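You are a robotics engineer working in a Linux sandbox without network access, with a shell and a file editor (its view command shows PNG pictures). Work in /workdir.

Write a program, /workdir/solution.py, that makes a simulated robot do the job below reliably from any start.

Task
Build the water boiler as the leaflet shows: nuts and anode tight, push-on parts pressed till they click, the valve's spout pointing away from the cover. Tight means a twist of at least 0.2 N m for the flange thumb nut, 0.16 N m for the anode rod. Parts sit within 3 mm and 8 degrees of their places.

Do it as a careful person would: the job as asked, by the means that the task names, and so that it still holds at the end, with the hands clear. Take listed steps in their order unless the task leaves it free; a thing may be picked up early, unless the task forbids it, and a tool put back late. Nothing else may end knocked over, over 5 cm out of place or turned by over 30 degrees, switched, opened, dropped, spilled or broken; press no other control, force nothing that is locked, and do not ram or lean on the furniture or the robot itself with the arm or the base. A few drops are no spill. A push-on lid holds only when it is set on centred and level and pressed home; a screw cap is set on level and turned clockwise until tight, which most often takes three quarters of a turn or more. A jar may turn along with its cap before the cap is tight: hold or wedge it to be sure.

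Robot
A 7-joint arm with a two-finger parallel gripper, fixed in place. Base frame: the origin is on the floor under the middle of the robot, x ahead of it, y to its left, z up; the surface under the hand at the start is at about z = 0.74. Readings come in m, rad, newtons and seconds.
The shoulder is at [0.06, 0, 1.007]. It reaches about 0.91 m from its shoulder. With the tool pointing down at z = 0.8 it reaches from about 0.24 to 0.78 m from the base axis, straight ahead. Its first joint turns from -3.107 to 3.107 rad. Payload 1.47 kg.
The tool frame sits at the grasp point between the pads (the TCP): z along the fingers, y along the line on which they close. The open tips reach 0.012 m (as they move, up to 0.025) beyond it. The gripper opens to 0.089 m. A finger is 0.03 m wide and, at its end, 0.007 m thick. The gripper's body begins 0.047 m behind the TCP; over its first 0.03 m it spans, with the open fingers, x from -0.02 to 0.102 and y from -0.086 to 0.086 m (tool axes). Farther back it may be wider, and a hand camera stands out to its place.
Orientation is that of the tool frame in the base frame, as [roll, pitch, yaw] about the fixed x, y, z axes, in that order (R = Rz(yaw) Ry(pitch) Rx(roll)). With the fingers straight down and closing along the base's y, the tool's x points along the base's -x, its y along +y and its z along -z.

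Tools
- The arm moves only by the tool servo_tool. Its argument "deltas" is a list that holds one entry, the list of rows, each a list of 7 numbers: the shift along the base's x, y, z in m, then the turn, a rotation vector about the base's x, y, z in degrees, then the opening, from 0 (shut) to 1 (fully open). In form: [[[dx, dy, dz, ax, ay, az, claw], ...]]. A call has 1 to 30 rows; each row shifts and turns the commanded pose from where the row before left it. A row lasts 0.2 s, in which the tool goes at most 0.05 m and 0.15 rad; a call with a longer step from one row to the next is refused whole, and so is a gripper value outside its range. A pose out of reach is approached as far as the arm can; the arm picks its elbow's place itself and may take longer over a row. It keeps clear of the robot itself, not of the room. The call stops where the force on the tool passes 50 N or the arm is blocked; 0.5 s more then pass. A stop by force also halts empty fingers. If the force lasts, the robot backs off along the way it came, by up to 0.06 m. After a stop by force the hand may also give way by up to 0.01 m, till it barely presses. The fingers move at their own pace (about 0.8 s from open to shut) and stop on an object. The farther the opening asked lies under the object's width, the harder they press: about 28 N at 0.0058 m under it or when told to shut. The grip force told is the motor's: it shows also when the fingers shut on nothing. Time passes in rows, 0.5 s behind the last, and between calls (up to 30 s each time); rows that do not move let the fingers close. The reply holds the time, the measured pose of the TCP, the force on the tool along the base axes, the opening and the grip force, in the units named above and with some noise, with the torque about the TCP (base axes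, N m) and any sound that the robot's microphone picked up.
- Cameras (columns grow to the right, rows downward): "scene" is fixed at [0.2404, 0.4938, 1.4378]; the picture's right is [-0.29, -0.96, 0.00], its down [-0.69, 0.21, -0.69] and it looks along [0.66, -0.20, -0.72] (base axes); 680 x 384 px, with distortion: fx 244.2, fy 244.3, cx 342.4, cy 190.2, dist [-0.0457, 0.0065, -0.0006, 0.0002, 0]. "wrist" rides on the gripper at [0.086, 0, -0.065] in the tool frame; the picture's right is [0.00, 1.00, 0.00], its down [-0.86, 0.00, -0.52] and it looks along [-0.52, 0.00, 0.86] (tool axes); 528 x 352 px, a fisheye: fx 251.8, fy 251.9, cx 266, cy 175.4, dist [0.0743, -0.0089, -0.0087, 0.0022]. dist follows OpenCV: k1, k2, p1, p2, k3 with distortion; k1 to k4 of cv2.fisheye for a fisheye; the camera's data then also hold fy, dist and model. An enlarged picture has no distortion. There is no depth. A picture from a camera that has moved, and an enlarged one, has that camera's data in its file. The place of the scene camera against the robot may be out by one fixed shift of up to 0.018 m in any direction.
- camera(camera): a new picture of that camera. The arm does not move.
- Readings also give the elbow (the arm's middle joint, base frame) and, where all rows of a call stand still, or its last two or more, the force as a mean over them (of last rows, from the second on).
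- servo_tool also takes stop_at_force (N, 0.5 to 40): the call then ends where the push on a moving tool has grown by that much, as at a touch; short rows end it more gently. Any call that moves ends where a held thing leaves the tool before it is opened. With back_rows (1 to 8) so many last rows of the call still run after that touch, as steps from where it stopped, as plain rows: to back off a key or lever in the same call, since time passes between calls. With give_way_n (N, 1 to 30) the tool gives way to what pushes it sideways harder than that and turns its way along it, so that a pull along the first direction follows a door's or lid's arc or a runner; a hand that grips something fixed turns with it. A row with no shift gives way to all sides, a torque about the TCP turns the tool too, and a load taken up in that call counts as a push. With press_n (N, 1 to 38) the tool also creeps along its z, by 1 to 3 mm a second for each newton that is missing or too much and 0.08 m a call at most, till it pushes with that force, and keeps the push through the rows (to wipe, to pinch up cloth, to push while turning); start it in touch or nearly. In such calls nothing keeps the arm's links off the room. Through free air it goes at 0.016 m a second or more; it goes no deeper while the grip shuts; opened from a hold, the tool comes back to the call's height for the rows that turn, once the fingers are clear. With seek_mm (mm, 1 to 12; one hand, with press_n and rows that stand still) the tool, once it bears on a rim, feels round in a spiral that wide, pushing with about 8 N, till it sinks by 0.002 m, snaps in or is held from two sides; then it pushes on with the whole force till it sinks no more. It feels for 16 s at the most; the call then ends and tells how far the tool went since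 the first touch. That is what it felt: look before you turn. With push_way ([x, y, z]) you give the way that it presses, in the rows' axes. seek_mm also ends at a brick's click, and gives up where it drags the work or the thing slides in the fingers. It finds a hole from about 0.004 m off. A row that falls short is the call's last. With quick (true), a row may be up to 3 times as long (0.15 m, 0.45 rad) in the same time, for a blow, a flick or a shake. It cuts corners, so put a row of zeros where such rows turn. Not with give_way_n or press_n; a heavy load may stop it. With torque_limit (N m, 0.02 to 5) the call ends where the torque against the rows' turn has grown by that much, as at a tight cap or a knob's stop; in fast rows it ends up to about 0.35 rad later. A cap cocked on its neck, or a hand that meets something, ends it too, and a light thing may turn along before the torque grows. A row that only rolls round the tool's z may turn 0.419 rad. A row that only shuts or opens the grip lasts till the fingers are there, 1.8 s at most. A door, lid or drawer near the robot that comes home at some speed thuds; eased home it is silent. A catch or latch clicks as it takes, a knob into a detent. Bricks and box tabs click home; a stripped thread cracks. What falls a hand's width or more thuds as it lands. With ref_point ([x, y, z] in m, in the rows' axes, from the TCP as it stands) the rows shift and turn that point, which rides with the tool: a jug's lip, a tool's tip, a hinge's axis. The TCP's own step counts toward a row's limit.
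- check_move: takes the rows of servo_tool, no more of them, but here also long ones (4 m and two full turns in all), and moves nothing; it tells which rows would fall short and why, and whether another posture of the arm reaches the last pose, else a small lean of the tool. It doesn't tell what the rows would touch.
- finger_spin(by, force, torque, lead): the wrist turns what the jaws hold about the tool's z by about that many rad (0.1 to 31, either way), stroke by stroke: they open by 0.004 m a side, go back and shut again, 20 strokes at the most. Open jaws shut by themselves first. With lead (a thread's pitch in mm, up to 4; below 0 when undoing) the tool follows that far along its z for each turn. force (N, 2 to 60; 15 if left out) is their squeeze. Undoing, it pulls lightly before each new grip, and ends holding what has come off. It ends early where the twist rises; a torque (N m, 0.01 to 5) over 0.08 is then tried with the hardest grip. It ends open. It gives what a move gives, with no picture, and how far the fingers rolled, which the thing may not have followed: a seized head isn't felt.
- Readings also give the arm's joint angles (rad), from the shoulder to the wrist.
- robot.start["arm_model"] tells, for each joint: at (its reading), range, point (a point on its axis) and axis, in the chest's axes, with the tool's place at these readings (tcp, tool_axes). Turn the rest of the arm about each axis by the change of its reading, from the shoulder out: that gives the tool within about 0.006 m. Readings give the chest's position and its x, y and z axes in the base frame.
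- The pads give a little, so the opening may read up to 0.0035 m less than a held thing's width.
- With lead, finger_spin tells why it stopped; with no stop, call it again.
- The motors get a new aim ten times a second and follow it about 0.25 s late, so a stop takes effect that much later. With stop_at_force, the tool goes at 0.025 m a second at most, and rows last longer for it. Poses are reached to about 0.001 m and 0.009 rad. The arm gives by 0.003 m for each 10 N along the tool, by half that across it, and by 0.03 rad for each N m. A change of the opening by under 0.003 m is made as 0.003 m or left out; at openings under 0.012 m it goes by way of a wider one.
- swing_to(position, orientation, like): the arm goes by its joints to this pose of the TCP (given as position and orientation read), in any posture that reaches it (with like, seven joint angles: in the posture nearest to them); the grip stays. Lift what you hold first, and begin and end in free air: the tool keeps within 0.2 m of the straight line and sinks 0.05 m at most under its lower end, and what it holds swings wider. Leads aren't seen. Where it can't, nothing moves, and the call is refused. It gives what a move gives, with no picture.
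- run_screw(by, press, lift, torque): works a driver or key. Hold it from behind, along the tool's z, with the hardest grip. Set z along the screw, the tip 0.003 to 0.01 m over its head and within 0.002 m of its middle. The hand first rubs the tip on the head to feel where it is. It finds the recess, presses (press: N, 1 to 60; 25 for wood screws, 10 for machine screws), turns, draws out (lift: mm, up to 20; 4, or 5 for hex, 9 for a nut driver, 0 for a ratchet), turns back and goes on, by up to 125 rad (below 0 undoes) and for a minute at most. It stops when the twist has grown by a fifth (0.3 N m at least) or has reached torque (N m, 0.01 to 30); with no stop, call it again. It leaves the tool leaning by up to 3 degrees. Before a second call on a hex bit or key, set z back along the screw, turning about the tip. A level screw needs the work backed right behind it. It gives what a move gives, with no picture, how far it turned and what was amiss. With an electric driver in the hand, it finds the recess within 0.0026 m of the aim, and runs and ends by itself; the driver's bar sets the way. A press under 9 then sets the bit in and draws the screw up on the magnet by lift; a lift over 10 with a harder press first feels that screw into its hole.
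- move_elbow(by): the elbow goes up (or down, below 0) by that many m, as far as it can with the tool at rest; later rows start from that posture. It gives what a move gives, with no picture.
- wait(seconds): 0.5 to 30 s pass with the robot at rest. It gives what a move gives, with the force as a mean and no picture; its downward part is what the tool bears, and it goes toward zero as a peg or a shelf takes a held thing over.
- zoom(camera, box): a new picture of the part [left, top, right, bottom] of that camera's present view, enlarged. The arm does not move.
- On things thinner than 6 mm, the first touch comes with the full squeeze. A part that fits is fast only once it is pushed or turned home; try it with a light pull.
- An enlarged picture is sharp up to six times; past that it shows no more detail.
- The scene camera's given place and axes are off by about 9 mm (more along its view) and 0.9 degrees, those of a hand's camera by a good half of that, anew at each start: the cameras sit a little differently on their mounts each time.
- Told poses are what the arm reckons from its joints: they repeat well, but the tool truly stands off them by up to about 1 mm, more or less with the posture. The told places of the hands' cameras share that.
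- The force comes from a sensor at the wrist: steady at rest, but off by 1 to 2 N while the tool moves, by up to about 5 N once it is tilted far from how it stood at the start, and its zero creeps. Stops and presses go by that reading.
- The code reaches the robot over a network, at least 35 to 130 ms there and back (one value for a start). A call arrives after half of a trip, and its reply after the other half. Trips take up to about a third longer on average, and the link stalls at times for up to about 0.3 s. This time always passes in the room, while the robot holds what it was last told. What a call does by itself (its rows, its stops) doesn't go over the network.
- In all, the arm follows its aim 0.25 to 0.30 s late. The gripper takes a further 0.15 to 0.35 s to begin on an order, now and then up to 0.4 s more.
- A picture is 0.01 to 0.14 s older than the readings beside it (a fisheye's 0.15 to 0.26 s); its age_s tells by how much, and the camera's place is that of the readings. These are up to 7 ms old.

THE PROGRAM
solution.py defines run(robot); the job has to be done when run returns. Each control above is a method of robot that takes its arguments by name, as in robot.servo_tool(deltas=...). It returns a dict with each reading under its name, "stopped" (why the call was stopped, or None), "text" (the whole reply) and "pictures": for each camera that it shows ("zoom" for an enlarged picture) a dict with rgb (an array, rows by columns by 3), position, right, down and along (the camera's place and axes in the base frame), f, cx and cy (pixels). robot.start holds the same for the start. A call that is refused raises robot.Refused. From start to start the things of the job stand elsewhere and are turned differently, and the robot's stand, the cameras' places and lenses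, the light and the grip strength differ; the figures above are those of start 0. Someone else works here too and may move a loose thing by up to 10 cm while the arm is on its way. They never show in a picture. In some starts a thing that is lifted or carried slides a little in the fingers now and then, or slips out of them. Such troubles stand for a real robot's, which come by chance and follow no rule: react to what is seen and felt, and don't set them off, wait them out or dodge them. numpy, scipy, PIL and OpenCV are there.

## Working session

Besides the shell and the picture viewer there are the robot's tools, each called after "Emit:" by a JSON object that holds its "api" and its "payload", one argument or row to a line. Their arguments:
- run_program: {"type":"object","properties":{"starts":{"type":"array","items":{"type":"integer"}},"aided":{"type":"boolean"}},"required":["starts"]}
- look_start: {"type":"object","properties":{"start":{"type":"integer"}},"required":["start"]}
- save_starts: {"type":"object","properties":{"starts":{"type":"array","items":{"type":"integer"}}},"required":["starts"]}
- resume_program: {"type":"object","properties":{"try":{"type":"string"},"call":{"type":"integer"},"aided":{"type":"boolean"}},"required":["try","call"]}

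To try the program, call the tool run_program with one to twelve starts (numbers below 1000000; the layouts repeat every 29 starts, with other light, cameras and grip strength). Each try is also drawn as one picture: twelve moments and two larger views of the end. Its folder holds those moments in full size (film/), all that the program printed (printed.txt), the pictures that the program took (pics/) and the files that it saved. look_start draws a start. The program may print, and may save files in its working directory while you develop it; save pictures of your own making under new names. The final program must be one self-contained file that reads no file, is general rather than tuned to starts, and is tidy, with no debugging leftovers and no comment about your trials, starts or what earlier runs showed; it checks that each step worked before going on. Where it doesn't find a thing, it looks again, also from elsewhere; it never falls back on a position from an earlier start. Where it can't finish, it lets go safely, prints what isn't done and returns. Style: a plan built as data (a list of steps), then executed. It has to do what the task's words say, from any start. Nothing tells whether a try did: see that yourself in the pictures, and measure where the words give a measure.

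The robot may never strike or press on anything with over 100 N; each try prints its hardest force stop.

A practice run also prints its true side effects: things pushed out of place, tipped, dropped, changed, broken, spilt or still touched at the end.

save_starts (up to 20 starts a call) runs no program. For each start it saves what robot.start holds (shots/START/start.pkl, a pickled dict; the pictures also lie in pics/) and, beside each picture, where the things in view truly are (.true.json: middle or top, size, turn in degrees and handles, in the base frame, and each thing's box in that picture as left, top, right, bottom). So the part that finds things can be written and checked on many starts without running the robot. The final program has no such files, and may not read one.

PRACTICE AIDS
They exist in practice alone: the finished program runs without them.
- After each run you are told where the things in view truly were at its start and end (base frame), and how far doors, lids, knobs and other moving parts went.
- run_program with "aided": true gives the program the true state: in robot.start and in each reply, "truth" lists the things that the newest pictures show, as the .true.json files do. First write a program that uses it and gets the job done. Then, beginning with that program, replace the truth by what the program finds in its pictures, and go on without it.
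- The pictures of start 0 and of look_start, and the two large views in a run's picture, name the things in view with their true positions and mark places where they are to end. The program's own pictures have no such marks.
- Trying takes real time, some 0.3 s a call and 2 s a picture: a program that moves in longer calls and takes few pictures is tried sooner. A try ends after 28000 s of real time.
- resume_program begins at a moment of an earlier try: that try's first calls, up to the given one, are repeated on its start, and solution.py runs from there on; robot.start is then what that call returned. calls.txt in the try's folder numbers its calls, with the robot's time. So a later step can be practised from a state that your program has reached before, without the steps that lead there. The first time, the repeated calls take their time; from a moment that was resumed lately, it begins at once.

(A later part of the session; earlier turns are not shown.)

View /workdir/runs/009_start0/film.png

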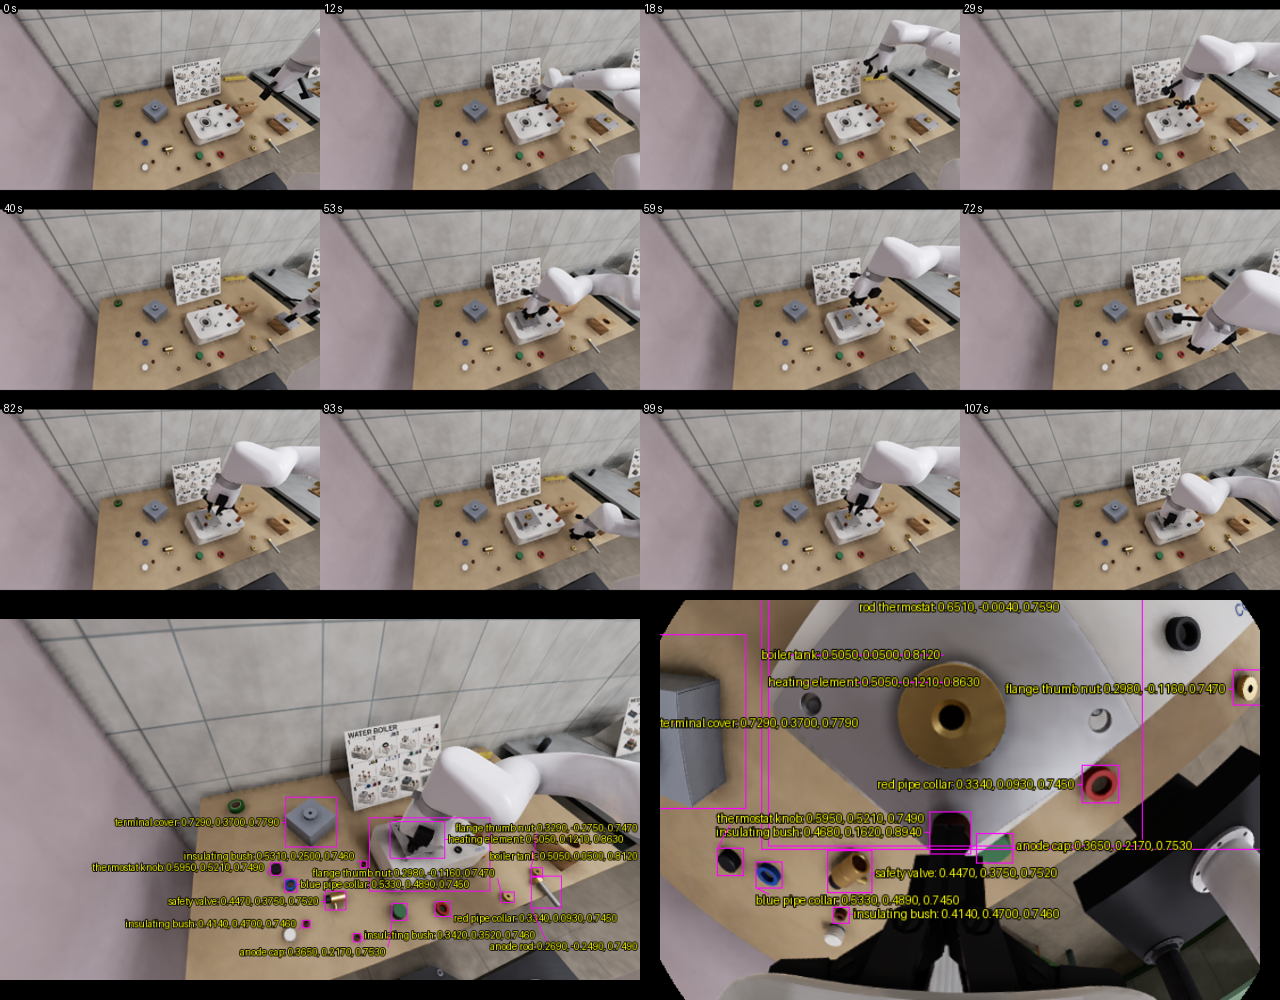

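```bash
cd /workdir && cat shots/0/pics/000_scene.json | head -c 900; echo; head -c 700 shots/0/pics/000_scene.true.json; echo; cat > ex/tables.py <<'EOF'
exec(open('/workdir/dev.py').read())
ims=[]
for s in range(29):
    st=pickle.load(open(f'shots/{s}/start.pkl','rb')); d=st['pictures']['scene']
    g=np.arange(0,260); X,Y=np.meshgrid(1.2-g[:200]*.008,1.1-g*.008,indexing='ij'); P=np.stack([X,Y,0*X+.74],-1).reshape(-1,3)
    L=apply(inverse(camera_pose(d)),P); ok=(L[:,2]>.05)&(norm(L[:,:2])/L[:,2]<2)
    u=cv2.projectPoints(L,np.zeros(3),np.zeros(3),np.array([[d['f'],0,d['cx']],[0,d['fy'],d['cy']],[0,0,1]]),np.array(d['dist'],float))[0][:,0]; u[~ok]=-10
    im=cv2.remap(np.asarray(d['rgb']),u[:,0].reshape(X.shape).astype('f4'),u[:,1].reshape(X.shape).astype('f4'),1)[...,::-1].copy()
    c=(int(1.1/.008),int((1.2-.06)/.008))
    for r in(.3,.6,.8): cv2.circle(im,c,int(r/.008),(0,255,0),1)
    cv2.putText(im,str(s),(3,14),0,.5,(0,255,255),1); ims.append(im)
mont(ims,'v/a.png',6)
EOF
rm -f v/a.png; python3 ex/tables.py && echo ok
```

```text
{"position": [0.2404, 0.4938, 1.4378], "right": [-0.2911, -0.9567, 0.0], "down": [-0.6913, 0.2103, -0.6913], "along": [0.6614, -0.2012, -0.7225], "f": 244.2, "cx": 342.4, "cy": 190.2, "fy": 244.3, "dist": [-0.0457, 0.0065, -0.0006, 0.0002, 0], "model": "radial", "age_s": 0.082}
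{"time_s": 0.0, "things": [{"name": "boiler tank", "centre": [0.505, 0.05, 0.812], "size": [0.32, 0.18, 0.144], "yaw": -91.0, "tilt": 0, "foot_top_z": [0.74, 0.884], "box": [392, 201, 520, 289]}, {"name": "flange gasket", "centre": [0.679, -0.133, 0.746], "size": [0.058, 0.058, 0.012], "yaw": -87.0, "tilt": 0, "foot_top_z": [0.74, 0.752], "box": [453, 192, 470, 205]}, {"name": "heating element", "centre": [0.356, -0.414, 0.794], "size": [0.112, 0.112, 0.094], "yaw": -85.0, "tilt": 0, "foot_top_z": [0.746, 0.841], "box": [579, 218, 639, 260]}, {"name": "insulating bush", "centre": [0.342, 0.352, 0.746], "size": [0.018, 0.018, 0.012], "yaw": -173.0, "tilt": 0, "foot_top_z": [0.74, 0.752], "box
ok
```

View /workdir/v/a.png

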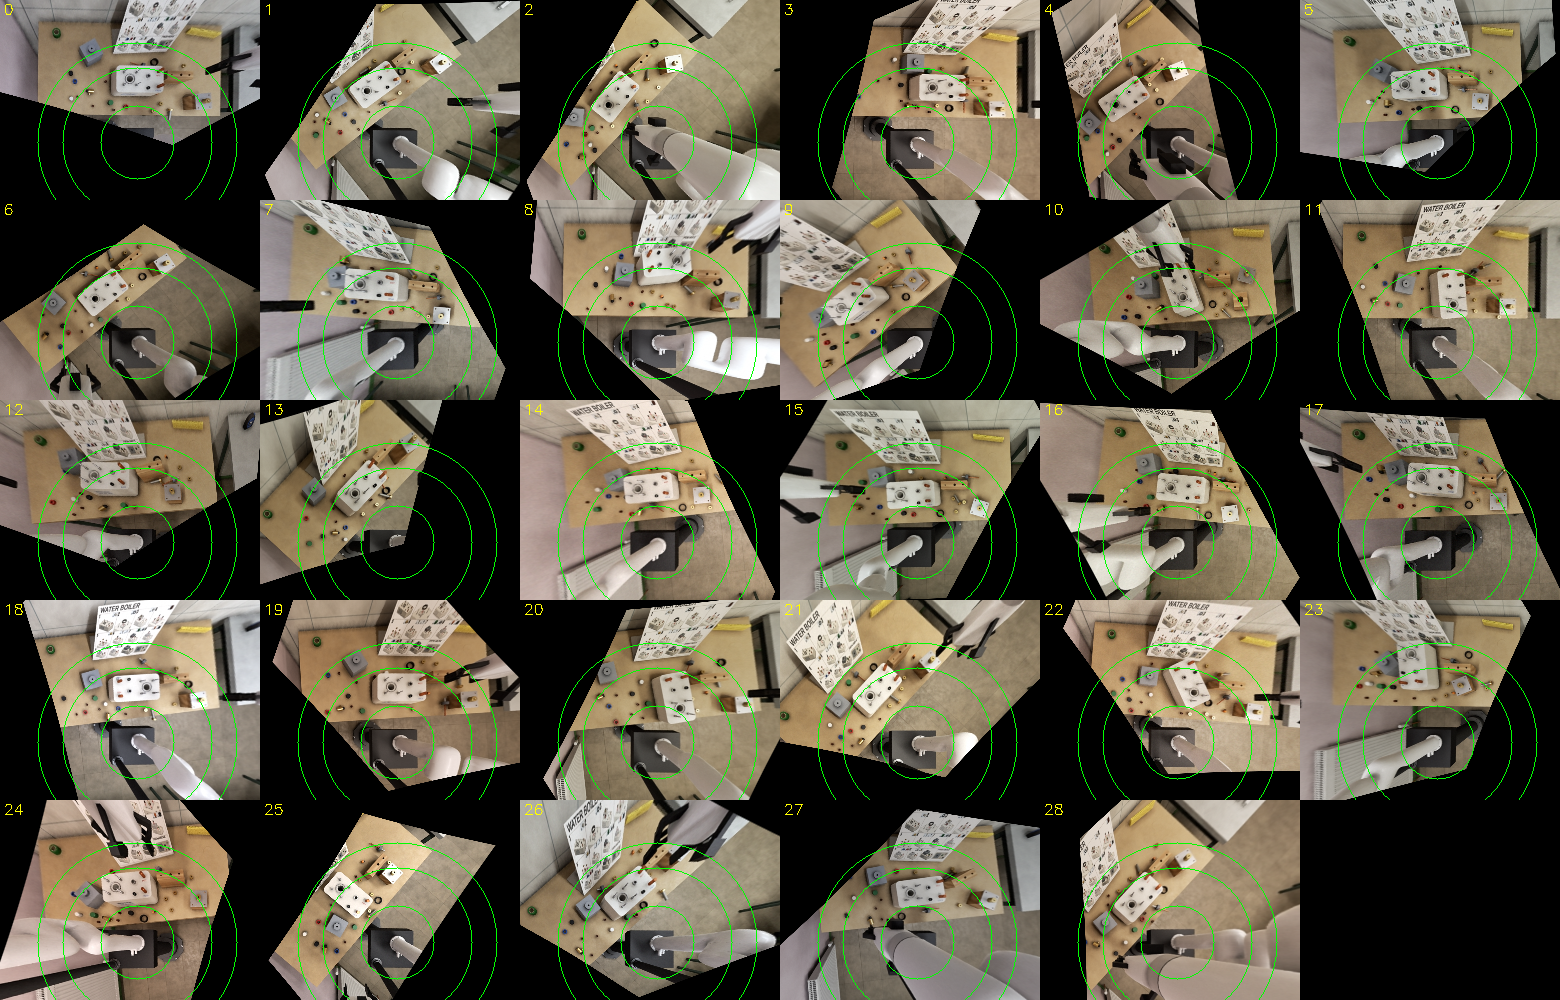

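```bash
cd /workdir && python3 - <<'EOF'
exec(open('/workdir/dev.py').read())
for s in range(29):
    st=pickle.load(open(f'shots/{s}/start.pkl','rb')); d=st['pictures']['scene']; p=np.array(d['position'])-[.06,0,0]
    print(s,np.round(d['position'],2),'r %.2f az %.0f'%(norm(p[:2]),heading(p)/DEG),'tcp',np.round(st['position'],2),np.round(st['orientation'],2),'chest',st['chest position'],np.round(st['chest axes'][0],3),np.round(st['joint angles'],1), round(st['pictures']['wrist']['f']))
print(st.keys()); print(st['arm_model']); print(st['text'])
EOF
```

```text
0 [0.24 0.49 1.44] r 0.53 az 70 tcp [ 0.44 -0.14  1.06] [-3.14  0.   -3.14] chest [-0.0, -0.0001, 1.007] [1. 0. 0.] [-0.8 -0.3  0.4  2.   0.1  1.3  2.7] 252
1 [0.39 0.49 1.43] r 0.59 az 56 tcp [ 0.39 -0.01  1.07] [3.14 0.   3.14] chest [0.0001, 0.0, 1.007] [1. 0. 0.] [ 1.3 -0.9 -0.8  2.2 -0.6  1.7 -2.5] 252
2 [0.39 0.49 1.43] r 0.59 az 56 tcp [0.29 0.3  1.04] [-3.14  0.   -3.14] chest [0.0002, 0.0002, 1.0071] [ 1. -0.  0.] [ 0.9 -0.3  0.   2.2  0.   1.3 -2.2] 252
3 [0.39 0.63 1.44] r 0.71 az 62 tcp [ 0.39 -0.25  1.08] [3.14 0.   3.14] chest [0.0, 0.0001, 1.007] [1. 0. 0.] [-0.7 -0.2  0.   2.   0.   1.4  2.5] 252
4 [0.4  0.64 1.43] r 0.73 az 62 tcp [0.22 0.47 1.12] [ 3.14  0.   -3.14] chest [-0.0, 0.0002, 1.0071] [1. 0. 0.] [ 1.2  0.1  0.   1.5 -0.   1.6 -1.9] 252
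5 [ 0.24 -0.49  1.44] r 0.52 az -70 tcp [0.38 0.38 1.11] [3.14 0.   3.14] chest [-0.0, 0.0, 1.007] [1. 0. 0.] [ 0.9  0.1  0.   1.5 -0.   1.5 -2.3] 252
6 [0.39 0.49 1.43] r 0.59 az 56 tcp [0.11 0.5  1.06] [3.14 0.   3.14] chest [0.0001, 0.0001, 1.0069] [1. 0. 0.] [ 1.5  0.1  0.   1.7  0.   1.4 -1.7] 252
7 [ 0.39 -0.48  1.27] r 0.59 az -56 tcp [0.39 0.05 1.05] [ 3.14  0.   -3.14] chest [-0.0, 0.0001, 1.0071] [1. 0. 0.] [ 1.3 -0.8 -0.8  2.2 -0.6  1.6 -2.4] 252
8 [0.06 0.49 1.44] r 0.49 az 90 tcp [ 0.44 -0.01  1.08] [-3.14  0.   -3.14] chest [0.0001, -0.0001, 1.0071] [1. 0. 0.] [ 1.3 -0.8 -0.9  2.  -0.6  1.6 -2.6] 252
9 [ 0.41 -0.48  1.44] r 0.59 az -54 tcp [0.4  0.35 1.08] [-3.14  0.    3.14] chest [-0.0002, 0.0, 1.0069] [1. 0. 0.] [ 0.8  0.   0.   1.7 -0.   1.4 -2.3] 252
10 [ 0.06 -0.49  1.43] r 0.49 az -90 tcp [ 0.41 -0.22  1.04] [ 3.14  0.   -3.14] chest [0.0001, 0.0001, 1.007] [1. 0. 0.] [-0.7 -0.2  0.1  2.1  0.   1.3  2.5] 252
11 [0.41 0.49 1.43] r 0.60 az 55 tcp [ 0.38 -0.26  1.11] [ 3.14  0.   -3.14] chest [0.0, 0.0, 1.0071] [ 1. -0.  0.] [-0.6 -0.2 -0.   1.8 -0.   1.5  2.5] 252
12 [ 0.07 -0.49  1.44] r 0.49 az -89 tcp [0.31 0.34 1.06] [-3.14  0.    3.14] chest [0.0001, -0.0001, 1.007] [ 1. -0.  0.] [ 0.9 -0.2  0.   2.   0.   1.3 -2.2] 252
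13 [0.06 0.65 1.27] r 0.65 az 90 tcp [0.21 0.35 1.13] [ 3.14  0.   -3.14] chest [-0.0001, -0.0002, 1.007] [ 1. -0.  0.] [ 1.2 -0.3 -0.   1.9  0.   1.6 -2. ] 252
14 [ 0.39 -0.48  1.43] r 0.59 az -56 tcp [0.34 0.31 1.13] [-3.14  0.   -3.14] chest [0.0, -0.0, 1.0073] [ 1. -0.  0.] [ 0.8 -0.2  0.   1.8  0.   1.6 -2.3] 252
15 [ 0.41 -0.49  1.43] r 0.60 az -55 tcp [0.44 0.02 1.08] [-3.14  0.    3.14] chest [-0.0001, 0.0001, 1.007] [1. 0. 0.] [ 1.4 -0.7 -0.9  2.  -0.6  1.6 -2.6] 252
16 [ 0.39 -0.49  1.43] r 0.59 az -56 tcp [ 0.36 -0.09  1.09] [-3.14  0.   -3.14] chest [-0.0001, 0.0001, 1.0072] [1. 0. 0.] [-1.9 -1.2  0.7  2.1  0.8  2.   1.9] 252
17 [ 0.22 -0.49  1.43] r 0.51 az -72 tcp [0.44 0.14 1.04] [-3.14  0.    3.14] chest [0.0001, 0.0001, 1.007] [1. 0. 0.] [ 1.5 -0.5 -0.9  2.1 -0.4  1.4 -2.4] 252
18 [0.4  0.49 1.43] r 0.60 az 55 tcp [ 0.41 -0.15  1.1 ] [-3.14  0.   -3.14] chest [0.0001, -0.0002, 1.0068] [1. 0. 0.] [-0.6 -0.3  0.2  2.   0.1  1.5  2.7] 252
19 [0.23 0.49 1.43] r 0.52 az 71 tcp [0.39 0.01 1.08] [ 3.14 -0.    3.14] chest [0.0, -0.0001, 1.0069] [1. 0. 0.] [ 1.3 -0.9 -0.8  2.1 -0.6  1.7 -2.5] 252
20 [0.39 0.49 1.43] r 0.59 az 56 tcp [ 0.43 -0.18  1.05] [-3.14  0.   -3.14] chest [-0.0, 0.0001, 1.0069] [1. 0. 0.] [-0.7 -0.2  0.2  2.1  0.1  1.3  2.6] 252
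21 [0.06 0.5  1.43] r 0.50 az 90 tcp [0.47 0.09 1.04] [-3.14  0.    3.14] chest [0.0, 0.0002, 1.007] [1. 0. 0.] [ 1.6 -0.6 -1.1  2.  -0.5  1.4 -2.5] 252
22 [0.41 0.49 1.43] r 0.60 az 54 tcp [ 0.42 -0.2   1.04] [-3.14  0.   -3.14] chest [0.0, 0.0001, 1.007] [1. 0. 0.] [-0.7 -0.2  0.1  2.1  0.   1.3  2.6] 252
23 [ 0.41 -0.63  1.44] r 0.72 az -61 tcp [0.38 0.17 1.13] [ 3.14  0.   -3.14] chest [0.0, -0.0001, 1.0068] [ 1. -0.  0.] [ 1.2 -0.4 -0.5  1.9 -0.2  1.6 -2.4] 252
24 [ 0.05 -0.49  1.43] r 0.49 az -91 tcp [ 0.4  -0.26  1.09] [-3.14  0.   -3.14] chest [-0.0001, 0.0, 1.007] [1. 0. 0.] [-0.7 -0.2  0.   1.9  0.   1.4  2.5] 252
25 [0.4  0.49 1.43] r 0.60 az 56 tcp [-0.01  0.4   1.04] [ 3.14  0.   -3.14] chest [0.0, 0.0, 1.007] [ 1. -0.  0.] [ 1.8 -0.2  0.   2.1  0.   1.3 -1.4] 252
26 [0.06 0.64 1.27] r 0.64 az 90 tcp [0.36 0.34 1.04] [3.14 0.   3.14] chest [-0.0, -0.0001, 1.007] [1. 0. 0.] [ 0.8 -0.1  0.   1.9  0.   1.3 -2.3] 252
27 [0.39 0.49 1.43] r 0.59 az 56 tcp [0.29 0.39 1.08] [ 3.14  0.   -3.14] chest [0.0002, -0.0, 1.0071] [1. 0. 0.] [ 1.  -0.1  0.   1.8  0.   1.4 -2.1] 252
28 [0.05 0.63 1.43] r 0.63 az 91 tcp [-0.01  0.51  1.12] [ 3.14  0.   -3.14] chest [-0.0, 0.0001, 1.0069] [1. 0. 0.] [ 1.7  0.1  0.   1.4 -0.   1.6 -1.4] 252
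dict_keys(['stopped', 'text', 'time', 'position', 'orientation', 'force', 'wrist_torque', 'gripper_width', 'finger_force', 'joint angles', 'elbow', 'chest position', 'chest axes', 'pictures', 'arm_model'])
{'at': [1.68337, 0.14312, 0.01798, 1.42052, -0.00227, 1.57708, -1.44112], 'range': [[-3.05433, 3.05433], [-2.02458, 2.05949], [-3.05433, 3.05433], [-0.05236, 3.15905], [-3.05433, 3.05433], [-1.65806, 3.10669], [-3.05433, 3.05433]], 'point': [[0.06, 0.0, 0.0], [0.06, 0.0, 0.0], [0.0553, 0.0415, 0.29], [0.0485, 0.093, 0.2825], [0.0043, 0.4321, 0.3625], [0.0043, 0.4321, 0.3625], [-0.0056, 0.5075, 0.2656]], 'axis': [[0.0, 0.0, 1.0], [-0.9937, -0.1123, 0.0], [-0.016, 0.1417, 0.9898], [-0.9915, -0.1299, 0.0026], [-0.1299, 0.9915, 0.0072], [-0.9915, -0.1299, 0.0003], [-0.0004, 0.0009, -1.0]], 'slides': [False, False, False, False, False, False, False], 'tcp': [-0.0057, 0.5077, 0.1158], 'tool_axes': [[-1.0, -0.0005, 0.0004], [-0.0005, 1.0, 0.0009], [-0.0004, 0.0009, -1.0]]}
time: 0.0
position: [-0.0056, 0.5076, 1.1228]
orientation: [3.14, 0.0, -3.141]
force: [0.0, 0.0, 0.0]
wrist_torque: [0.0, 0.0, 0.0]
gripper_width: 0.0888
finger_force: 0.2
joint angles: [1.682, 0.143, 0.017, 1.421, -0.002, 1.578, -1.442]
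elbow: [0.0491, 0.0928, 1.2899]
chest position: [-0.0, 0.0001, 1.0069]
chest axes: [[1.0, 0.0002, 0.0], [-0.0002, 1.0, 0.0], [0.0, 0.0, 1.0]]
```

```bash
cd /workdir && cat > ex/s1.py <<'EOF'
def run(robot):
    R=Spy(robot); a=Arm(R); K=a.kinematics; D={'tiles':[],'cal':[],'truth':{}, 'told':a.told_mount}; t0=time.time()
    def snap(box,key):
        r=R.zoom(camera='wrist',box=box); d=dict(r['pictures']['zoom']); d['rgb']=cv2.imencode('.png',np.asarray(d['rgb'],'u1'))[1]; D[key].append(d)
        for t in r.get('truth',[]): D['truth'][(t['name'],)+tuple(np.round(t['centre'],2))]=t
    def go(P):
        q=K.solve(P)
        if q is None: print('no ik',P[:3,3]); return False
        return a.swing(P,q)
    for t in robot.start['truth']: D['truth'][(t['name'],)+tuple(np.round(t['centre'],2))]=t
    S=np.array([.06,0,.74])
    for r,azs in((.33,(-45,0,45,90)),(.6,(100,75,50,25,0,-25,-50)),(.8,(-45,-25,-5,15,35,55,75,95))):
        for az in azs:
            re=min(r,.6); eye=S+re*level(az*DEG)+.42*UP
            P=shift(*eye)@hand_down(az*DEG,18.5*DEG+np.arctan2(r-re,.42))@shift(*-a.mount[:3,3])
            if go(P): a.rows([np.zeros(6)]); snap([146,0,386,240],'tiles')
    t=[t for t in D['truth'].values() if t['name']=='boiler tank'][0]; c=np.array([*t['centre'][:2],.85]); az=heading(c-S)
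    for yaw,lean,d in((-140,0,.22),(-50,0,.2),(0,30,.27),(50,0,.2),(140,0,.22),(90,-5,.18)):
        P=shift(*c)@hand_down(az+yaw*DEG,lean*DEG)@shift(*-apply(a.mount,[0,0,d]))
        if go(P): a.rows([np.zeros(6)]); snap([100,0,432,332],'cal')
    az=heading(np.array(robot.start['pictures']['scene']['position'])-S); sg=np.sign(az)
    go(shift(*(S+.45*level(az)+.33*UP))@hand_down(az,40*DEG))
    if go(shift(*(S+.45*level(az)+.36*UP))@hand_down(az+sg*.3,80*DEG)@turn(z=sg*90*DEG)): R.camera(camera='wrist')
    pickle.dump(D,open('survey.pkl','wb')); print('real',time.time()-t0)
EOF
cat src/*.py ex/devrun.py ex/s1.py > solution.py
```

```text
(no output)
```

Emit:
{"api": "run_program", "payload": {
  "starts": [7,0,10,21],
  "aided": true
}}

```text
start 7: the program ran to its end; ended at 74 s after 74 calls; force stops 0; side effects: none; picture: runs/010_start7/film.png
truly, at the start (base frame, m): boiler tank middle [0.501, 0.052, 0.812], turned -95.0 degrees; flange gasket middle [0.583, -0.29, 0.746], turned 132.0 degrees; heating element middle [0.3, -0.368, 0.794], turned -95.0 degrees; insulating bush middle [0.65, 0.162, 0.746], turned 111.0 degrees; insulating bush middle [0.397, 0.207, 0.746], turned -104.0 degrees; insulating bush middle [0.312, 0.226, 0.746], turned 117.0 degrees; insulating bush middle [0.416, 0.248, 0.746], turned 98.0 degrees; red pipe collar middle [0.316, 0.03, 0.745], turned 105.0 degrees; blue pipe collar middle [0.398, 0.303, 0.745], turned -47.0 degrees; flange thumb nut middle [0.335, -0.049, 0.747], turned -56.0 degrees; flange thumb nut middle [0.654, -0.324, 0.747], turned -105.0 degrees; flange thumb nut middle [0.281, -0.253, 0.747], turned 64.0 degrees; flange thumb nut middle [0.294, -0.175, 0.747], turned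 -69.0 degrees; rod thermostat middle [0.423, -0.31, 0.759], turned 96.0 degrees; terminal cover middle [0.567, 0.316, 0.779], turned -81.0 degrees; thermostat knob middle [0.329, 0.283, 0.749], turned 23.0 degrees
truly, at the end (base frame, m): boiler tank middle [0.501, 0.052, 0.812], turned -95.0 degrees; flange gasket middle [0.583, -0.29, 0.746], turned 132.0 degrees; heating element middle [0.3, -0.368, 0.794], turned -95.0 degrees; insulating bush middle [0.65, 0.162, 0.746], turned 111.0 degrees; insulating bush middle [0.397, 0.207, 0.746], turned -104.0 degrees; insulating bush middle [0.312, 0.226, 0.746], turned 117.0 degrees; insulating bush middle [0.416, 0.248, 0.746], turned 98.0 degrees; red pipe collar middle [0.316, 0.03, 0.745], turned 105.0 degrees; blue pipe collar middle [0.398, 0.303, 0.745], turned -47.0 degrees; flange thumb nut middle [0.335, -0.049, 0.747], turned -56.0 degrees; flange thumb nut middle [0.654, -0.324, 0.747], turned -105.0 degrees; flange thumb nut middle [0.281, -0.253, 0.747], turned 64.0 degrees; flange thumb nut middle [0.294, -0.175, 0.747], turned -69.0 degrees; rod thermostat middle [0.423, -0.31, 0.759], turned 96.0 degrees; terminal cover middle [0.567, 0.316, 0.779], turned -81.0 degrees; thermostat knob middle [0.329, 0.283, 0.749], turned 23.0 degrees
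0.5975, -0.0002, 1.0707] f [0.5, 0.1, -0.6] tq [-0.03, 0.04, 0.0] w 0.0888 0.1 | mean force: [0.47, -0.04, -0.6] 
  [27] servo_tool {} t 27.3 p [0.5478, -0.2276, 1.0711] f [0.1, 0.4, -1.0] tq [-0.1, -0.01, -0.01] w 0.0888 0.1 | mean force: [0.21, 0.51, -0.85] 
  [30] servo_tool {} t 31.1 p [0.4063, -0.4124, 1.0711] f [0.4, 0.6, -0.8] tq [-0.14, 0.03, -0.04] w 0.0888 0.1 | mean force: [0.13, 0.56, -1.06] 
  [33] servo_tool {} t 33.5 p [0.4719, -0.4114, 1.0533] f [0.2, 0.5, -2.6] tq [-0.3, -0.16, -0.05] w 0.0888 0.2 | mean force: [0.26, 0.47, -2.6] 
  [36] servo_tool {} t 35.6 p [0.5884, -0.2461, 1.0534] f [0.5, -0.2, -2.1] tq [-0.12, -0.14, 0.01] w 0.0888 0.1 | mean force: [0.55, -0.05, -2.2] 
  [39] servo_tool {} t 38.1 p [0.6399, -0.0508, 1.0526] f [0.5, -0.7, -1.9] tq [0.01, -0.12, 0.11] w 0.0888 0.1 | mean force: [0.72, -0.8, -1.98] 
  [42] servo_tool {} t 40.4 p [0.6221, 0.151, 1.0523] f [0.7, -1.0, -1.4] tq [0.08, -0.05, 0.16] w 0.0888 0.1 | mean force: [0.8, -1.03, -1.31] 
  [45] servo_tool {} t 44.0 p [0.5364, 0.3345, 1.0526] f [1.2, -1.4, -1.2] tq [0.16, 0.05, 0.25] w 0.0888 0.1 | mean force: [0.97, -1.6, -0.94] 
  [48] servo_tool {} t 46.2 p [0.3944, 0.4773, 1.0528] f [1.1, -1.7, -0.8] tq [0.22, 0.09, 0.25] w 0.0888 0.2 | mean force: [1.2, -1.74, -0.67] 
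  [51] servo_tool {} t 49.9 p [0.2106, 0.5622, 1.0529] f [1.5, -2.3, -0.2] tq [0.25, 0.17, 0.26] w 0.0888 0.0 | mean force: [1.08, -2.21, -0.33] 
  [54] servo_tool {} t 51.9 p [0.0088, 0.5804, 1.0529] f [1.7, -2.2, -0.2] tq [0.27, 0.21, 0.19] w 0.0888 0.0 | mean force: [1.43, -2.09, -0.19] 
  [57] servo_tool {} t 56.2 p [0.4829, 0.0325, 0.9729] f [0.3, 0.3, -0.3] tq [-0.04, 0.04, 0.0] w 0.0888 0.0 | mean force: [0.33, 0.28, -0.24] 
  [60] servo_tool {} t 59.6 p [0.5132, 0.0405, 0.9564] f [0.3, 0.2, -0.2] tq [-0.02, 0.04, -0.01] w 0.0888 0.0 | mean force: [0.31, 0.19, -0.02] 
  [63] servo_tool {} t 62.2 p [0.4636, 0.0481, 1.0203] f [1.0, -0.5, -1.4] tq [0.03, 0.02, 0.07] w 0.0888 0.1 | mean force: [0.89, -0.42, -1.48] 
  [66] servo_tool {} t 64.8 p [0.5098, 0.0658, 0.9562] f [0.2, 0.2, -0.7] tq [-0.03, 0.02, 0.01] w 0.0888 0.1 | mean force: [0.17, 0.21, -0.66] 
  [69] servo_tool {} t 68.2 p [0.4783, 0.0667, 0.9734] f [0.3, 0.4, -0.3] tq [-0.04, 0.03, 0.0] w 0.0888 0.1 | mean force: [0.3, 0.26, -0.17] 
  [72] servo_tool {} t 70.9 p [0.499, 0.0654, 0.9379] f [0.5, 0.3, -0.3] tq [-0.04, 0.08, -0.02] w 0.0888 0.0 | mean force: [0.48, 0.25, -0.35] 
no ik [ 0.3142 -0.3713  1.1   ]
real 58.81292915344238

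start 0: the program ran to its end; ended at 79 s after 74 calls; force stops 0; side effects: none; picture: runs/010_start0/film.png
truly, at the start (base frame, m): boiler tank middle [0.505, 0.05, 0.812], turned -91.0 degrees; flange gasket middle [0.679, -0.133, 0.746], turned -87.0 degrees; heating element middle [0.356, -0.414, 0.794], turned -85.0 degrees; insulating bush middle [0.342, 0.352, 0.746], turned -173.0 degrees; insulating bush middle [0.531, 0.25, 0.746], turned 11.0 degrees; insulating bush middle [0.414, 0.47, 0.746], turned 83.0 degrees; insulating bush middle [0.309, 0.188, 0.746], turned -112.0 degrees; red pipe collar middle [0.334, 0.093, 0.745], turned 51.0 degrees; blue pipe collar middle [0.533, 0.489, 0.745], turned -131.0 degrees; flange thumb nut middle [0.298, -0.116, 0.747], turned 12.0 degrees; flange thumb nut middle [0.354, -0.178, 0.747], turned -82.0 degrees; flange thumb nut middle [0.65, -0.362, 0.747], turned 51.0 degrees; rod thermostat middle [0.651, -0.004, 0.759], turned 74.0 degrees; terminal cover middle [0.729, 0.37, 0.779], turned 119.0 degrees; thermostat knob middle [0.595, 0.521, 0.749], turned -94.0 degrees; anode rod middle [0.269, -0.249, 0.749], turned -129.0 degrees
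truly, at the end (base frame, m): boiler tank middle [0.505, 0.05, 0.812], turned -91.0 degrees; flange gasket middle [0.679, -0.133, 0.746], turned -87.0 degrees; heating element middle [0.356, -0.414, 0.794], turned -85.0 degrees; insulating bush middle [0.342, 0.352, 0.746], turned -173.0 degrees; insulating bush middle [0.531, 0.25, 0.746], turned 11.0 degrees; insulating bush middle [0.414, 0.47, 0.746], turned 83.0 degrees; insulating bush middle [0.309, 0.188, 0.746], turned -112.0 degrees; red pipe collar middle [0.334, 0.093, 0.745], turned 51.0 degrees; blue pipe collar middle [0.533, 0.489, 0.745], turned -131.0 degrees; flange thumb nut middle [0.298, -0.116, 0.747], turned 12.0 degrees; flange thumb nut middle [0.354, -0.178, 0.747], turned -82.0 degrees; flange thumb nut middle [0.65, -0.362, 0.747], turned 51.0 degrees; rod thermostat middle [0.651, -0.004, 0.759], turned 74.0 degrees; terminal cover middle [0.729, 0.37, 0.779], turned 119.0 degrees; thermostat knob middle [0.595, 0.521, 0.749], turned -94.0 degrees; anode rod middle [0.269, -0.249, 0.749], turned -129.0 degrees
24] servo_tool {} t 26.2 p [0.598, 0.0006, 1.071] f [0.1, 0.1, -0.3] tq [-0.02, 0.0, -0.01] w 0.0887 0.1 | mean force: [0.05, 0.09, -0.26] 
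  [27] servo_tool {} t 29.6 p [0.548, -0.2267, 1.0704] f [0.3, -0.1, 0.1] tq [0.01, 0.04, -0.01] w 0.0887 0.0 | mean force: [0.06, 0.06, -0.13] 
  [30] servo_tool {} t 31.9 p [0.406, -0.4119, 1.071] f [-0.1, -0.2, 0.2] tq [0.04, -0.01, 0.01] w 0.0887 0.0 | mean force: [-0.14, -0.17, 0.17] 
  [33] servo_tool {} t 34.5 p [0.4721, -0.412, 1.053] f [0.6, 0.0, -0.2] tq [-0.01, 0.04, -0.07] w 0.0887 0.0 | mean force: [0.51, 0.11, -0.26] 
  [36] servo_tool {} t 36.6 p [0.5875, -0.2459, 1.0527] f [0.5, -0.2, -0.1] tq [0.02, 0.04, -0.01] w 0.0887 0.1 | mean force: [0.47, -0.22, -0.06] 
  [39] servo_tool {} t 40.5 p [0.6402, -0.0509, 1.053] f [0.5, 0.1, -0.1] tq [-0.02, 0.06, -0.03] w 0.0887 0.1 | mean force: [0.51, 0.2, -0.1] 
  [42] servo_tool {} t 44.3 p [0.6225, 0.1511, 1.0528] f [0.5, -0.1, -0.7] tq [0.03, 0.0, 0.02] w 0.0887 0.1 | mean force: [0.46, 0.2, -0.47] 
  [45] servo_tool {} t 46.5 p [0.5368, 0.334, 1.053] f [0.3, 0.4, -0.8] tq [0.01, -0.04, -0.03] w 0.0887 0.0 | mean force: [0.27, 0.36, -0.83] 
  [48] servo_tool {} t 49.0 p [0.3937, 0.4772, 1.0529] f [0.1, 0.4, -0.5] tq [0.0, 0.0, -0.03] w 0.0887 0.1 | mean force: [0.25, 0.31, -0.4] 
  [51] servo_tool {} t 52.7 p [0.2101, 0.5623, 1.0528] f [0.0, 0.3, -0.7] tq [0.03, 0.0, -0.01] w 0.0887 0.0 | mean force: [0.34, 0.37, -0.66] 
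  [54] servo_tool {} t 56.5 p [0.0093, 0.5795, 1.0527] f [0.1, 0.3, -0.1] tq [-0.02, 0.02, 0.01] w 0.0887 0.0 | mean force: [-0.36, 0.32, -0.34] 
  [57] servo_tool {} t 60.9 p [0.4871, 0.0302, 0.9736] f [-0.3, 0.3, 0.0] tq [-0.04, -0.05, 0.01] w 0.0887 0.0 | mean force: [-0.33, 0.31, 0.07] 
  [60] servo_tool {} t 64.4 p [0.5168, 0.0386, 0.9566] f [-0.2, 0.0, 0.1] tq [0.01, -0.02, 0.0] w 0.0887 0.0 | mean force: [-0.14, -0.04, 0.04] 
  [63] servo_tool {} t 67.1 p [0.4668, 0.0464, 1.02] f [0.3, 0.0, -0.3] tq [0.0, 0.01, -0.01] w 0.0887 0.0 | mean force: [0.35, 0.08, -0.3] 
  [66] servo_tool {} t 69.8 p [0.5136, 0.0641, 0.9567] f [-0.1, 0.0, 0.3] tq [0.0, -0.03, 0.0] w 0.0887 0.0 | mean force: [-0.13, 0.0, 0.3] 
  [69] servo_tool {} t 73.2 p [0.4829, 0.0644, 0.9731] f [0.1, 0.0, 0.3] tq [0.01, 0.02, -0.01] w 0.0887 0.1 | mean force: [0.12, 0.03, 0.18] 
  [72] servo_tool {} t 76.1 p [0.5025, 0.0631, 0.939] f [-0.6, -0.2, 0.2] tq [0.03, -0.08, 0.0] w 0.0887 0.1 | mean force: [-0.54, -0.28, 0.16] 
no ik [0.2144 0.4227 1.1   ]
real 60.08615231513977

start 10: the program ran to its end; ended at 78 s after 74 calls; force stops 0; side effects: none; picture: runs/010_start10/film.png
truly, at the start (base frame, m): boiler tank middle [0.44, -0.071, 0.812], turned 21.0 degrees; flange gasket middle [0.374, -0.269, 0.746], turned -82.0 degrees; heating element middle [0.56, -0.528, 0.787], turned 165.0 degrees; insulating bush middle [0.25, 0.098, 0.746], turned 65.0 degrees; insulating bush middle [0.339, 0.233, 0.746], turned 107.0 degrees; insulating bush middle [0.312, 0.41, 0.746], turned 63.0 degrees; red pipe collar middle [0.417, 0.391, 0.745], turned 63.0 degrees; blue pipe collar middle [0.256, 0.423, 0.745], turned -120.0 degrees; flange thumb nut middle [0.457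, -0.363, 0.747], turned -27.0 degrees; flange thumb nut middle [0.708, -0.295, 0.747], turned -124.0 degrees; flange thumb nut middle [0.371, -0.382, 0.747], turned 4.0 degrees; flange thumb nut middle [0.289, -0.301, 0.747], turned -13.0 degrees; rod thermostat middle [0.595, -0.222, 0.759], turned -65.0 degrees; terminal cover middle [0.472, 0.215, 0.779], turned -175.0 degrees; thermostat knob middle [0.266, 0.313, 0.749], turned 129.0 degrees; anode rod middle [0.303, -0.38, 0.751], turned 163.0 degrees
truly, at the end (base frame, m): boiler tank middle [0.44, -0.071, 0.812], turned 21.0 degrees; flange gasket middle [0.374, -0.269, 0.746], turned -82.0 degrees; heating element middle [0.56, -0.528, 0.787], turned 165.0 degrees; insulating bush middle [0.25, 0.098, 0.746], turned 65.0 degrees; insulating bush middle [0.339, 0.233, 0.746], turned 107.0 degrees; insulating bush middle [0.312, 0.41, 0.746], turned 63.0 degrees; red pipe collar middle [0.417, 0.391, 0.745], turned 63.0 degrees; blue pipe collar middle [0.256, 0.423, 0.745], turned -120.0 degrees; flange thumb nut middle [0.457, -0.363, 0.747], turned -27.0 degrees; flange thumb nut middle [0.708, -0.295, 0.747], turned -124.0 degrees; flange thumb nut middle [0.371, -0.382, 0.747], turned 4.0 degrees; flange thumb nut middle [0.289, -0.301, 0.747], turned -13.0 degrees; rod thermostat middle [0.595, -0.222, 0.759], turned -65.0 degrees; terminal cover middle [0.472, 0.215, 0.779], turned -175.0 degrees; thermostat knob middle [0.266, 0.313, 0.749], turned 129.0 degrees; anode rod middle [0.303, -0.38, 0.751], turned 163.0 degrees
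4] servo_tool {} t 26.4 p [0.5981, -0.0005, 1.0707] f [0.9, -0.1, 0.5] tq [0.02, 0.15, 0.02] w 0.0887 0.0 | mean force: [0.75, -0.42, 0.42] 
  [27] servo_tool {} t 30.6 p [0.5473, -0.2272, 1.0709] f [0.6, -0.1, 0.3] tq [0.02, 0.12, 0.0] w 0.0887 0.2 | mean force: [0.79, -0.1, 0.3] 
  [30] servo_tool {} t 32.9 p [0.406, -0.4123, 1.0712] f [0.7, 0.2, 0.1] tq [-0.03, 0.11, -0.03] w 0.0887 0.0 | mean force: [0.63, 0.3, 0.16] 
  [33] servo_tool {} t 35.6 p [0.4719, -0.4113, 1.0532] f [0.7, 0.9, 0.3] tq [-0.07, 0.11, -0.11] w 0.0887 0.1 | mean force: [0.74, 0.64, 0.28] 
  [36] servo_tool {} t 37.9 p [0.5877, -0.246, 1.0533] f [1.2, 0.3, 0.4] tq [-0.02, 0.16, -0.07] w 0.0887 0.0 | mean force: [1.17, 0.27, 0.39] 
  [39] servo_tool {} t 41.7 p [0.6404, -0.0507, 1.0533] f [1.0, -0.3, 0.9] tq [0.04, 0.19, 0.03] w 0.0887 0.0 | mean force: [1.21, -0.35, 0.83] 
  [42] servo_tool {} t 45.7 p [0.6227, 0.1507, 1.0533] f [1.4, -0.8, 1.2] tq [0.04, 0.27, 0.12] w 0.0887 0.1 | mean force: [1.44, -0.68, 1.18] 
  [45] servo_tool {} t 48.0 p [0.5369, 0.3335, 1.0534] f [1.1, -0.7, 0.9] tq [0.01, 0.2, 0.13] w 0.0887 0.1 | mean force: [1.09, -0.71, 1.12] 
  [48] servo_tool {} t 50.2 p [0.3937, 0.477, 1.0535] f [1.0, -0.8, 1.2] tq [-0.01, 0.18, 0.14] w 0.0887 0.1 | mean force: [0.97, -0.81, 1.24] 
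  [51] servo_tool {} t 52.5 p [0.2104, 0.5622, 1.0532] f [0.4, -0.6, 1.1] tq [-0.05, 0.08, 0.06] w 0.0887 0.0 | mean force: [0.41, -0.56, 1.09] 
  [54] servo_tool {} t 54.7 p [0.0093, 0.5801, 1.0528] f [-0.2, -0.2, 1.1] tq [-0.09, -0.02, -0.02] w 0.0887 0.1 | mean force: [-0.06, -0.28, 1.0] 
  [57] servo_tool {} t 59.2 p [0.4161, -0.084, 0.9734] f [0.5, 0.0, 0.1] tq [0.0, 0.09, -0.01] w 0.0887 0.1 | mean force: [0.46, 0.0, 0.13] 
  [60] servo_tool {} t 62.9 p [0.4479, -0.0854, 0.9564] f [0.5, -0.2, 0.1] tq [0.02, 0.08, 0.0] w 0.0887 0.0 | mean force: [0.52, -0.14, 0.1] 
  [63] servo_tool {} t 65.7 p [0.4032, -0.0645, 1.0203] f [1.1, -0.6, 0.5] tq [0.09, 0.18, 0.03] w 0.0887 0.0 | mean force: [1.18, -0.51, 0.46] 
  [66] servo_tool {} t 68.5 p [0.4528, -0.0601, 0.9565] f [0.5, -0.2, 0.1] tq [0.02, 0.08, 0.01] w 0.0887 0.1 | mean force: [0.57, -0.3, 0.05] 
  [69] servo_tool {} t 72.1 p [0.4229, -0.0503, 0.974] f [0.6, -0.1, -0.1] tq [0.01, 0.09, 0.0] w 0.0887 0.0 | mean force: [0.65, -0.15, -0.04] 
  [72] servo_tool {} t 75.0 p [0.4422, -0.0576, 0.9382] f [0.3, 0.0, 0.0] tq [-0.01, 0.05, 0.0] w 0.0887 0.2 | mean force: [0.42, -0.01, 0.0] 
no ik [ 0.0624 -0.45    1.1   ]
real 59.65234732627869

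start 21: the program ran to its end; ended at 80 s after 74 calls; force stops 0; side effects: none; picture: runs/010_start21/film.png
truly, at the start (base frame, m): boiler tank middle [0.429, 0.355, 0.812], turned -43.0 degrees; flange gasket middle [0.651, 0.357, 0.746], turned 94.0 degrees; heating element middle [0.631, -0.019, 0.794], turned -49.0 degrees; insulating bush middle [0.015, 0.623, 0.746], turned 28.0 degrees; insulating bush middle [0.251, 0.31, 0.746], turned -159.0 degrees; insulating bush middle [0.046, 0.524, 0.746], turned 123.0 degrees; insulating bush middle [0.057, 0.678, 0.746], turned 13.0 degrees; red pipe collar middle [0.159, 0.536, 0.745], turned 78.0 degrees; blue pipe collar middle [0.112, 0.613, 0.745], turned 12.0 degrees; flange thumb nut middle [0.797, 0.209, 0.747], turned -81.0 degrees; flange thumb nut middle [0.351, 0.235, 0.747], turned 160.0 degrees; flange thumb nut middle [0.482, 0.143, 0.747], turned -43.0 degrees; flange thumb nut middle [0.566, 0.124, 0.747], turned 13.0 degrees; rod thermostat middle [0.568, 0.47, 0.759], turned -127.0 degrees; terminal cover middle [0.341, 0.622, 0.779], turned -40.0 degrees; thermostat knob middle [0.188, 0.439, 0.749], turned 159.0 degrees
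truly, at the end (base frame, m): boiler tank middle [0.429, 0.355, 0.812], turned -43.0 degrees; flange gasket middle [0.651, 0.357, 0.746], turned 94.0 degrees; heating element middle [0.631, -0.019, 0.794], turned -49.0 degrees; insulating bush middle [0.015, 0.623, 0.746], turned 28.0 degrees; insulating bush middle [0.251, 0.31, 0.746], turned -159.0 degrees; insulating bush middle [0.046, 0.524, 0.746], turned 123.0 degrees; insulating bush middle [0.057, 0.678, 0.746], turned 13.0 degrees; red pipe collar middle [0.159, 0.536, 0.745], turned 78.0 degrees; blue pipe collar middle [0.112, 0.613, 0.745], turned 12.0 degrees; flange thumb nut middle [0.797, 0.209, 0.747], turned -81.0 degrees; flange thumb nut middle [0.351, 0.235, 0.747], turned 160.0 degrees; flange thumb nut middle [0.482, 0.143, 0.747], turned -43.0 degrees; flange thumb nut middle [0.566, 0.124, 0.747], turned 13.0 degrees; rod thermostat middle [0.568, 0.47, 0.759], turned -127.0 degrees; terminal cover middle [0.341, 0.622, 0.779], turned -40.0 degrees; thermostat knob middle [0.188, 0.439, 0.749], turned 159.0 degrees
 t 25.3 p [0.5974, -0.0005, 1.0705] f [0.1, 0.0, -0.4] tq [0.01, 0.0, 0.01] w 0.0888 0.1 | mean force: [0.11, 0.04, -0.23] 
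  [27] servo_tool {} t 28.6 p [0.5473, -0.226, 1.071] f [0.1, 0.2, -0.3] tq [-0.03, 0.0, -0.01] w 0.0888 0.0 | mean force: [0.1, 0.09, -0.22] 
  [30] servo_tool {} t 31.7 p [0.4057, -0.4122, 1.0708] f [0.2, 0.2, 0.0] tq [-0.03, 0.02, -0.02] w 0.0888 0.0 | mean force: [0.16, 0.04, -0.18] 
  [33] servo_tool {} t 34.3 p [0.4717, -0.4119, 1.0532] f [0.0, 0.2, -0.6] tq [-0.07, -0.05, -0.02] w 0.0888 0.1 | mean force: [0.02, -0.02, -0.38] 
  [36] servo_tool {} t 38.0 p [0.5881, -0.2463, 1.0528] f [0.0, 0.1, -0.4] tq [-0.02, -0.04, -0.01] w 0.0888 0.1 | mean force: [0.03, 0.23, -0.37] 
  [39] servo_tool {} t 41.8 p [0.6399, -0.051, 1.0528] f [0.3, 0.0, -0.4] tq [-0.01, -0.02, -0.01] w 0.0888 0.0 | mean force: [0.07, 0.19, -0.36] 
  [42] servo_tool {} t 45.7 p [0.6223, 0.151, 1.0529] f [0.1, 0.3, -0.4] tq [-0.03, -0.04, -0.03] w 0.0888 0.0 | mean force: [0.14, 0.19, -0.25] 
  [45] servo_tool {} t 49.4 p [0.5367, 0.3336, 1.0528] f [0.3, 0.3, -0.1] tq [-0.03, 0.01, -0.01] w 0.0888 0.0 | mean force: [0.24, 0.25, -0.22] 
  [48] servo_tool {} t 51.7 p [0.3934, 0.4772, 1.0534] f [0.0, 0.2, -0.1] tq [-0.01, -0.01, -0.01] w 0.0888 0.1 | mean force: [0.21, 0.2, -0.06] 
  [51] servo_tool {} t 54.0 p [0.2106, 0.5622, 1.0525] f [0.4, 0.1, 0.1] tq [-0.03, 0.04, 0.04] w 0.0888 0.1 | mean force: [0.35, -0.05, 0.08] 
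  [54] servo_tool {} t 57.8 p [0.0096, 0.5799, 1.0526] f [0.3, 0.1, 0.0] tq [-0.02, 0.03, 0.03] w 0.0888 0.1 | mean force: [0.32, -0.06, 0.01] 
  [57] servo_tool {} t 62.3 p [0.4264, 0.3284, 0.973] f [0.2, 0.1, -0.1] tq [-0.01, 0.04, 0.0] w 0.0888 0.1 | mean force: [-0.03, 0.03, -0.05] 
  [60] servo_tool {} t 65.8 p [0.4456, 0.353, 0.9561] f [0.0, -0.1, -0.2] tq [0.01, -0.01, 0.0] w 0.0888 0.0 | mean force: [0.07, -0.03, -0.16] 
  [63] servo_tool {} t 68.5 p [0.4019, 0.3292, 1.0197] f [0.2, 0.0, -0.6] tq [0.03, -0.01, 0.01] w 0.0888 0.0 | mean force: [0.25, 0.09, -0.36] 
  [66] servo_tool {} t 71.3 p [0.4275, 0.3712, 0.9559] f [-0.1, -0.1, 0.0] tq [0.01, -0.01, 0.0] w 0.0888 0.0 | mean force: [0.13, 0.08, -0.04] 
  [69] servo_tool {} t 74.8 p [0.4024, 0.3529, 0.9734] f [0.0, 0.1, -0.2] tq [-0.02, 0.0, 0.0] w 0.0888 0.0 | mean force: [0.21, -0.15, -0.21] 
  [72] servo_tool {} t 77.6 p [0.419, 0.3645, 0.938] f [0.2, 0.0, -0.4] tq [-0.01, 0.03, 0.0] w 0.0888 0.0 | mean force: [0.07, -0.1, -0.15] 
no ik [0.0636 0.45   1.1   ]
real 61.69233155250549
```

```bash
cd /workdir; ls -la --time-style=full-iso runs/010_start*/survey.pkl; mkdir -p data; for s in 7 0 10 21; do cp runs/010_start$s/survey.pkl data/$s.pkl; done; df -h /workdir | tail -1; nproc
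cat >> dev.py <<'EOF'
def survey_data(s):
    D=pickle.load(open(f'/workdir/data/{s}.pkl','rb'))
    for k in('tiles','cal'):
        for d in D[k]: d['rgb']=cv2.imdecode(d['rgb'],1)
    return D
EOF
rm -f v/a.png; python3 - <<'EOF'
exec(open('/workdir/dev.py').read())
D=survey_data(7); print(D['tiles'][0]['rgb'].shape,[(d['f'],d['cx'],d['cy']) for d in (D['tiles'][0],D['cal'][0])]); print(sorted(set(k[0] for k in D['truth'])),len(D['truth']))
mont([d['rgb'][...,::-1] for d in D['tiles']+D['cal']],'v/a.png',7,.42)
EOF
```

```text
-rw-r--r-- 1 agent agent 8762929 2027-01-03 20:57:17.109030791 +0000 runs/010_start0/survey.pkl
-rw-r--r-- 1 agent agent 8886662 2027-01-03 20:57:16.658702653 +0000 runs/010_start10/survey.pkl
-rw-r--r-- 1 agent agent 8358597 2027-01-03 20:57:18.882702747 +0000 runs/010_start21/survey.pkl
-rw-r--r-- 1 agent agent 8311731 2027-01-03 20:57:15.986702625 +0000 runs/010_start7/survey.pkl
/dev/vda        252G  1.6G   80G   2% /
2
(528, 528, 3) [(445.8, 263.8, 394.8), (297.5, 263.8, 283.5)]
['blue pipe collar', 'boiler tank', 'flange gasket', 'flange thumb nut', 'heating element', 'insulating bush', 'red pipe collar', 'rod thermostat', 'terminal cover', 'thermostat knob'] 16
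```

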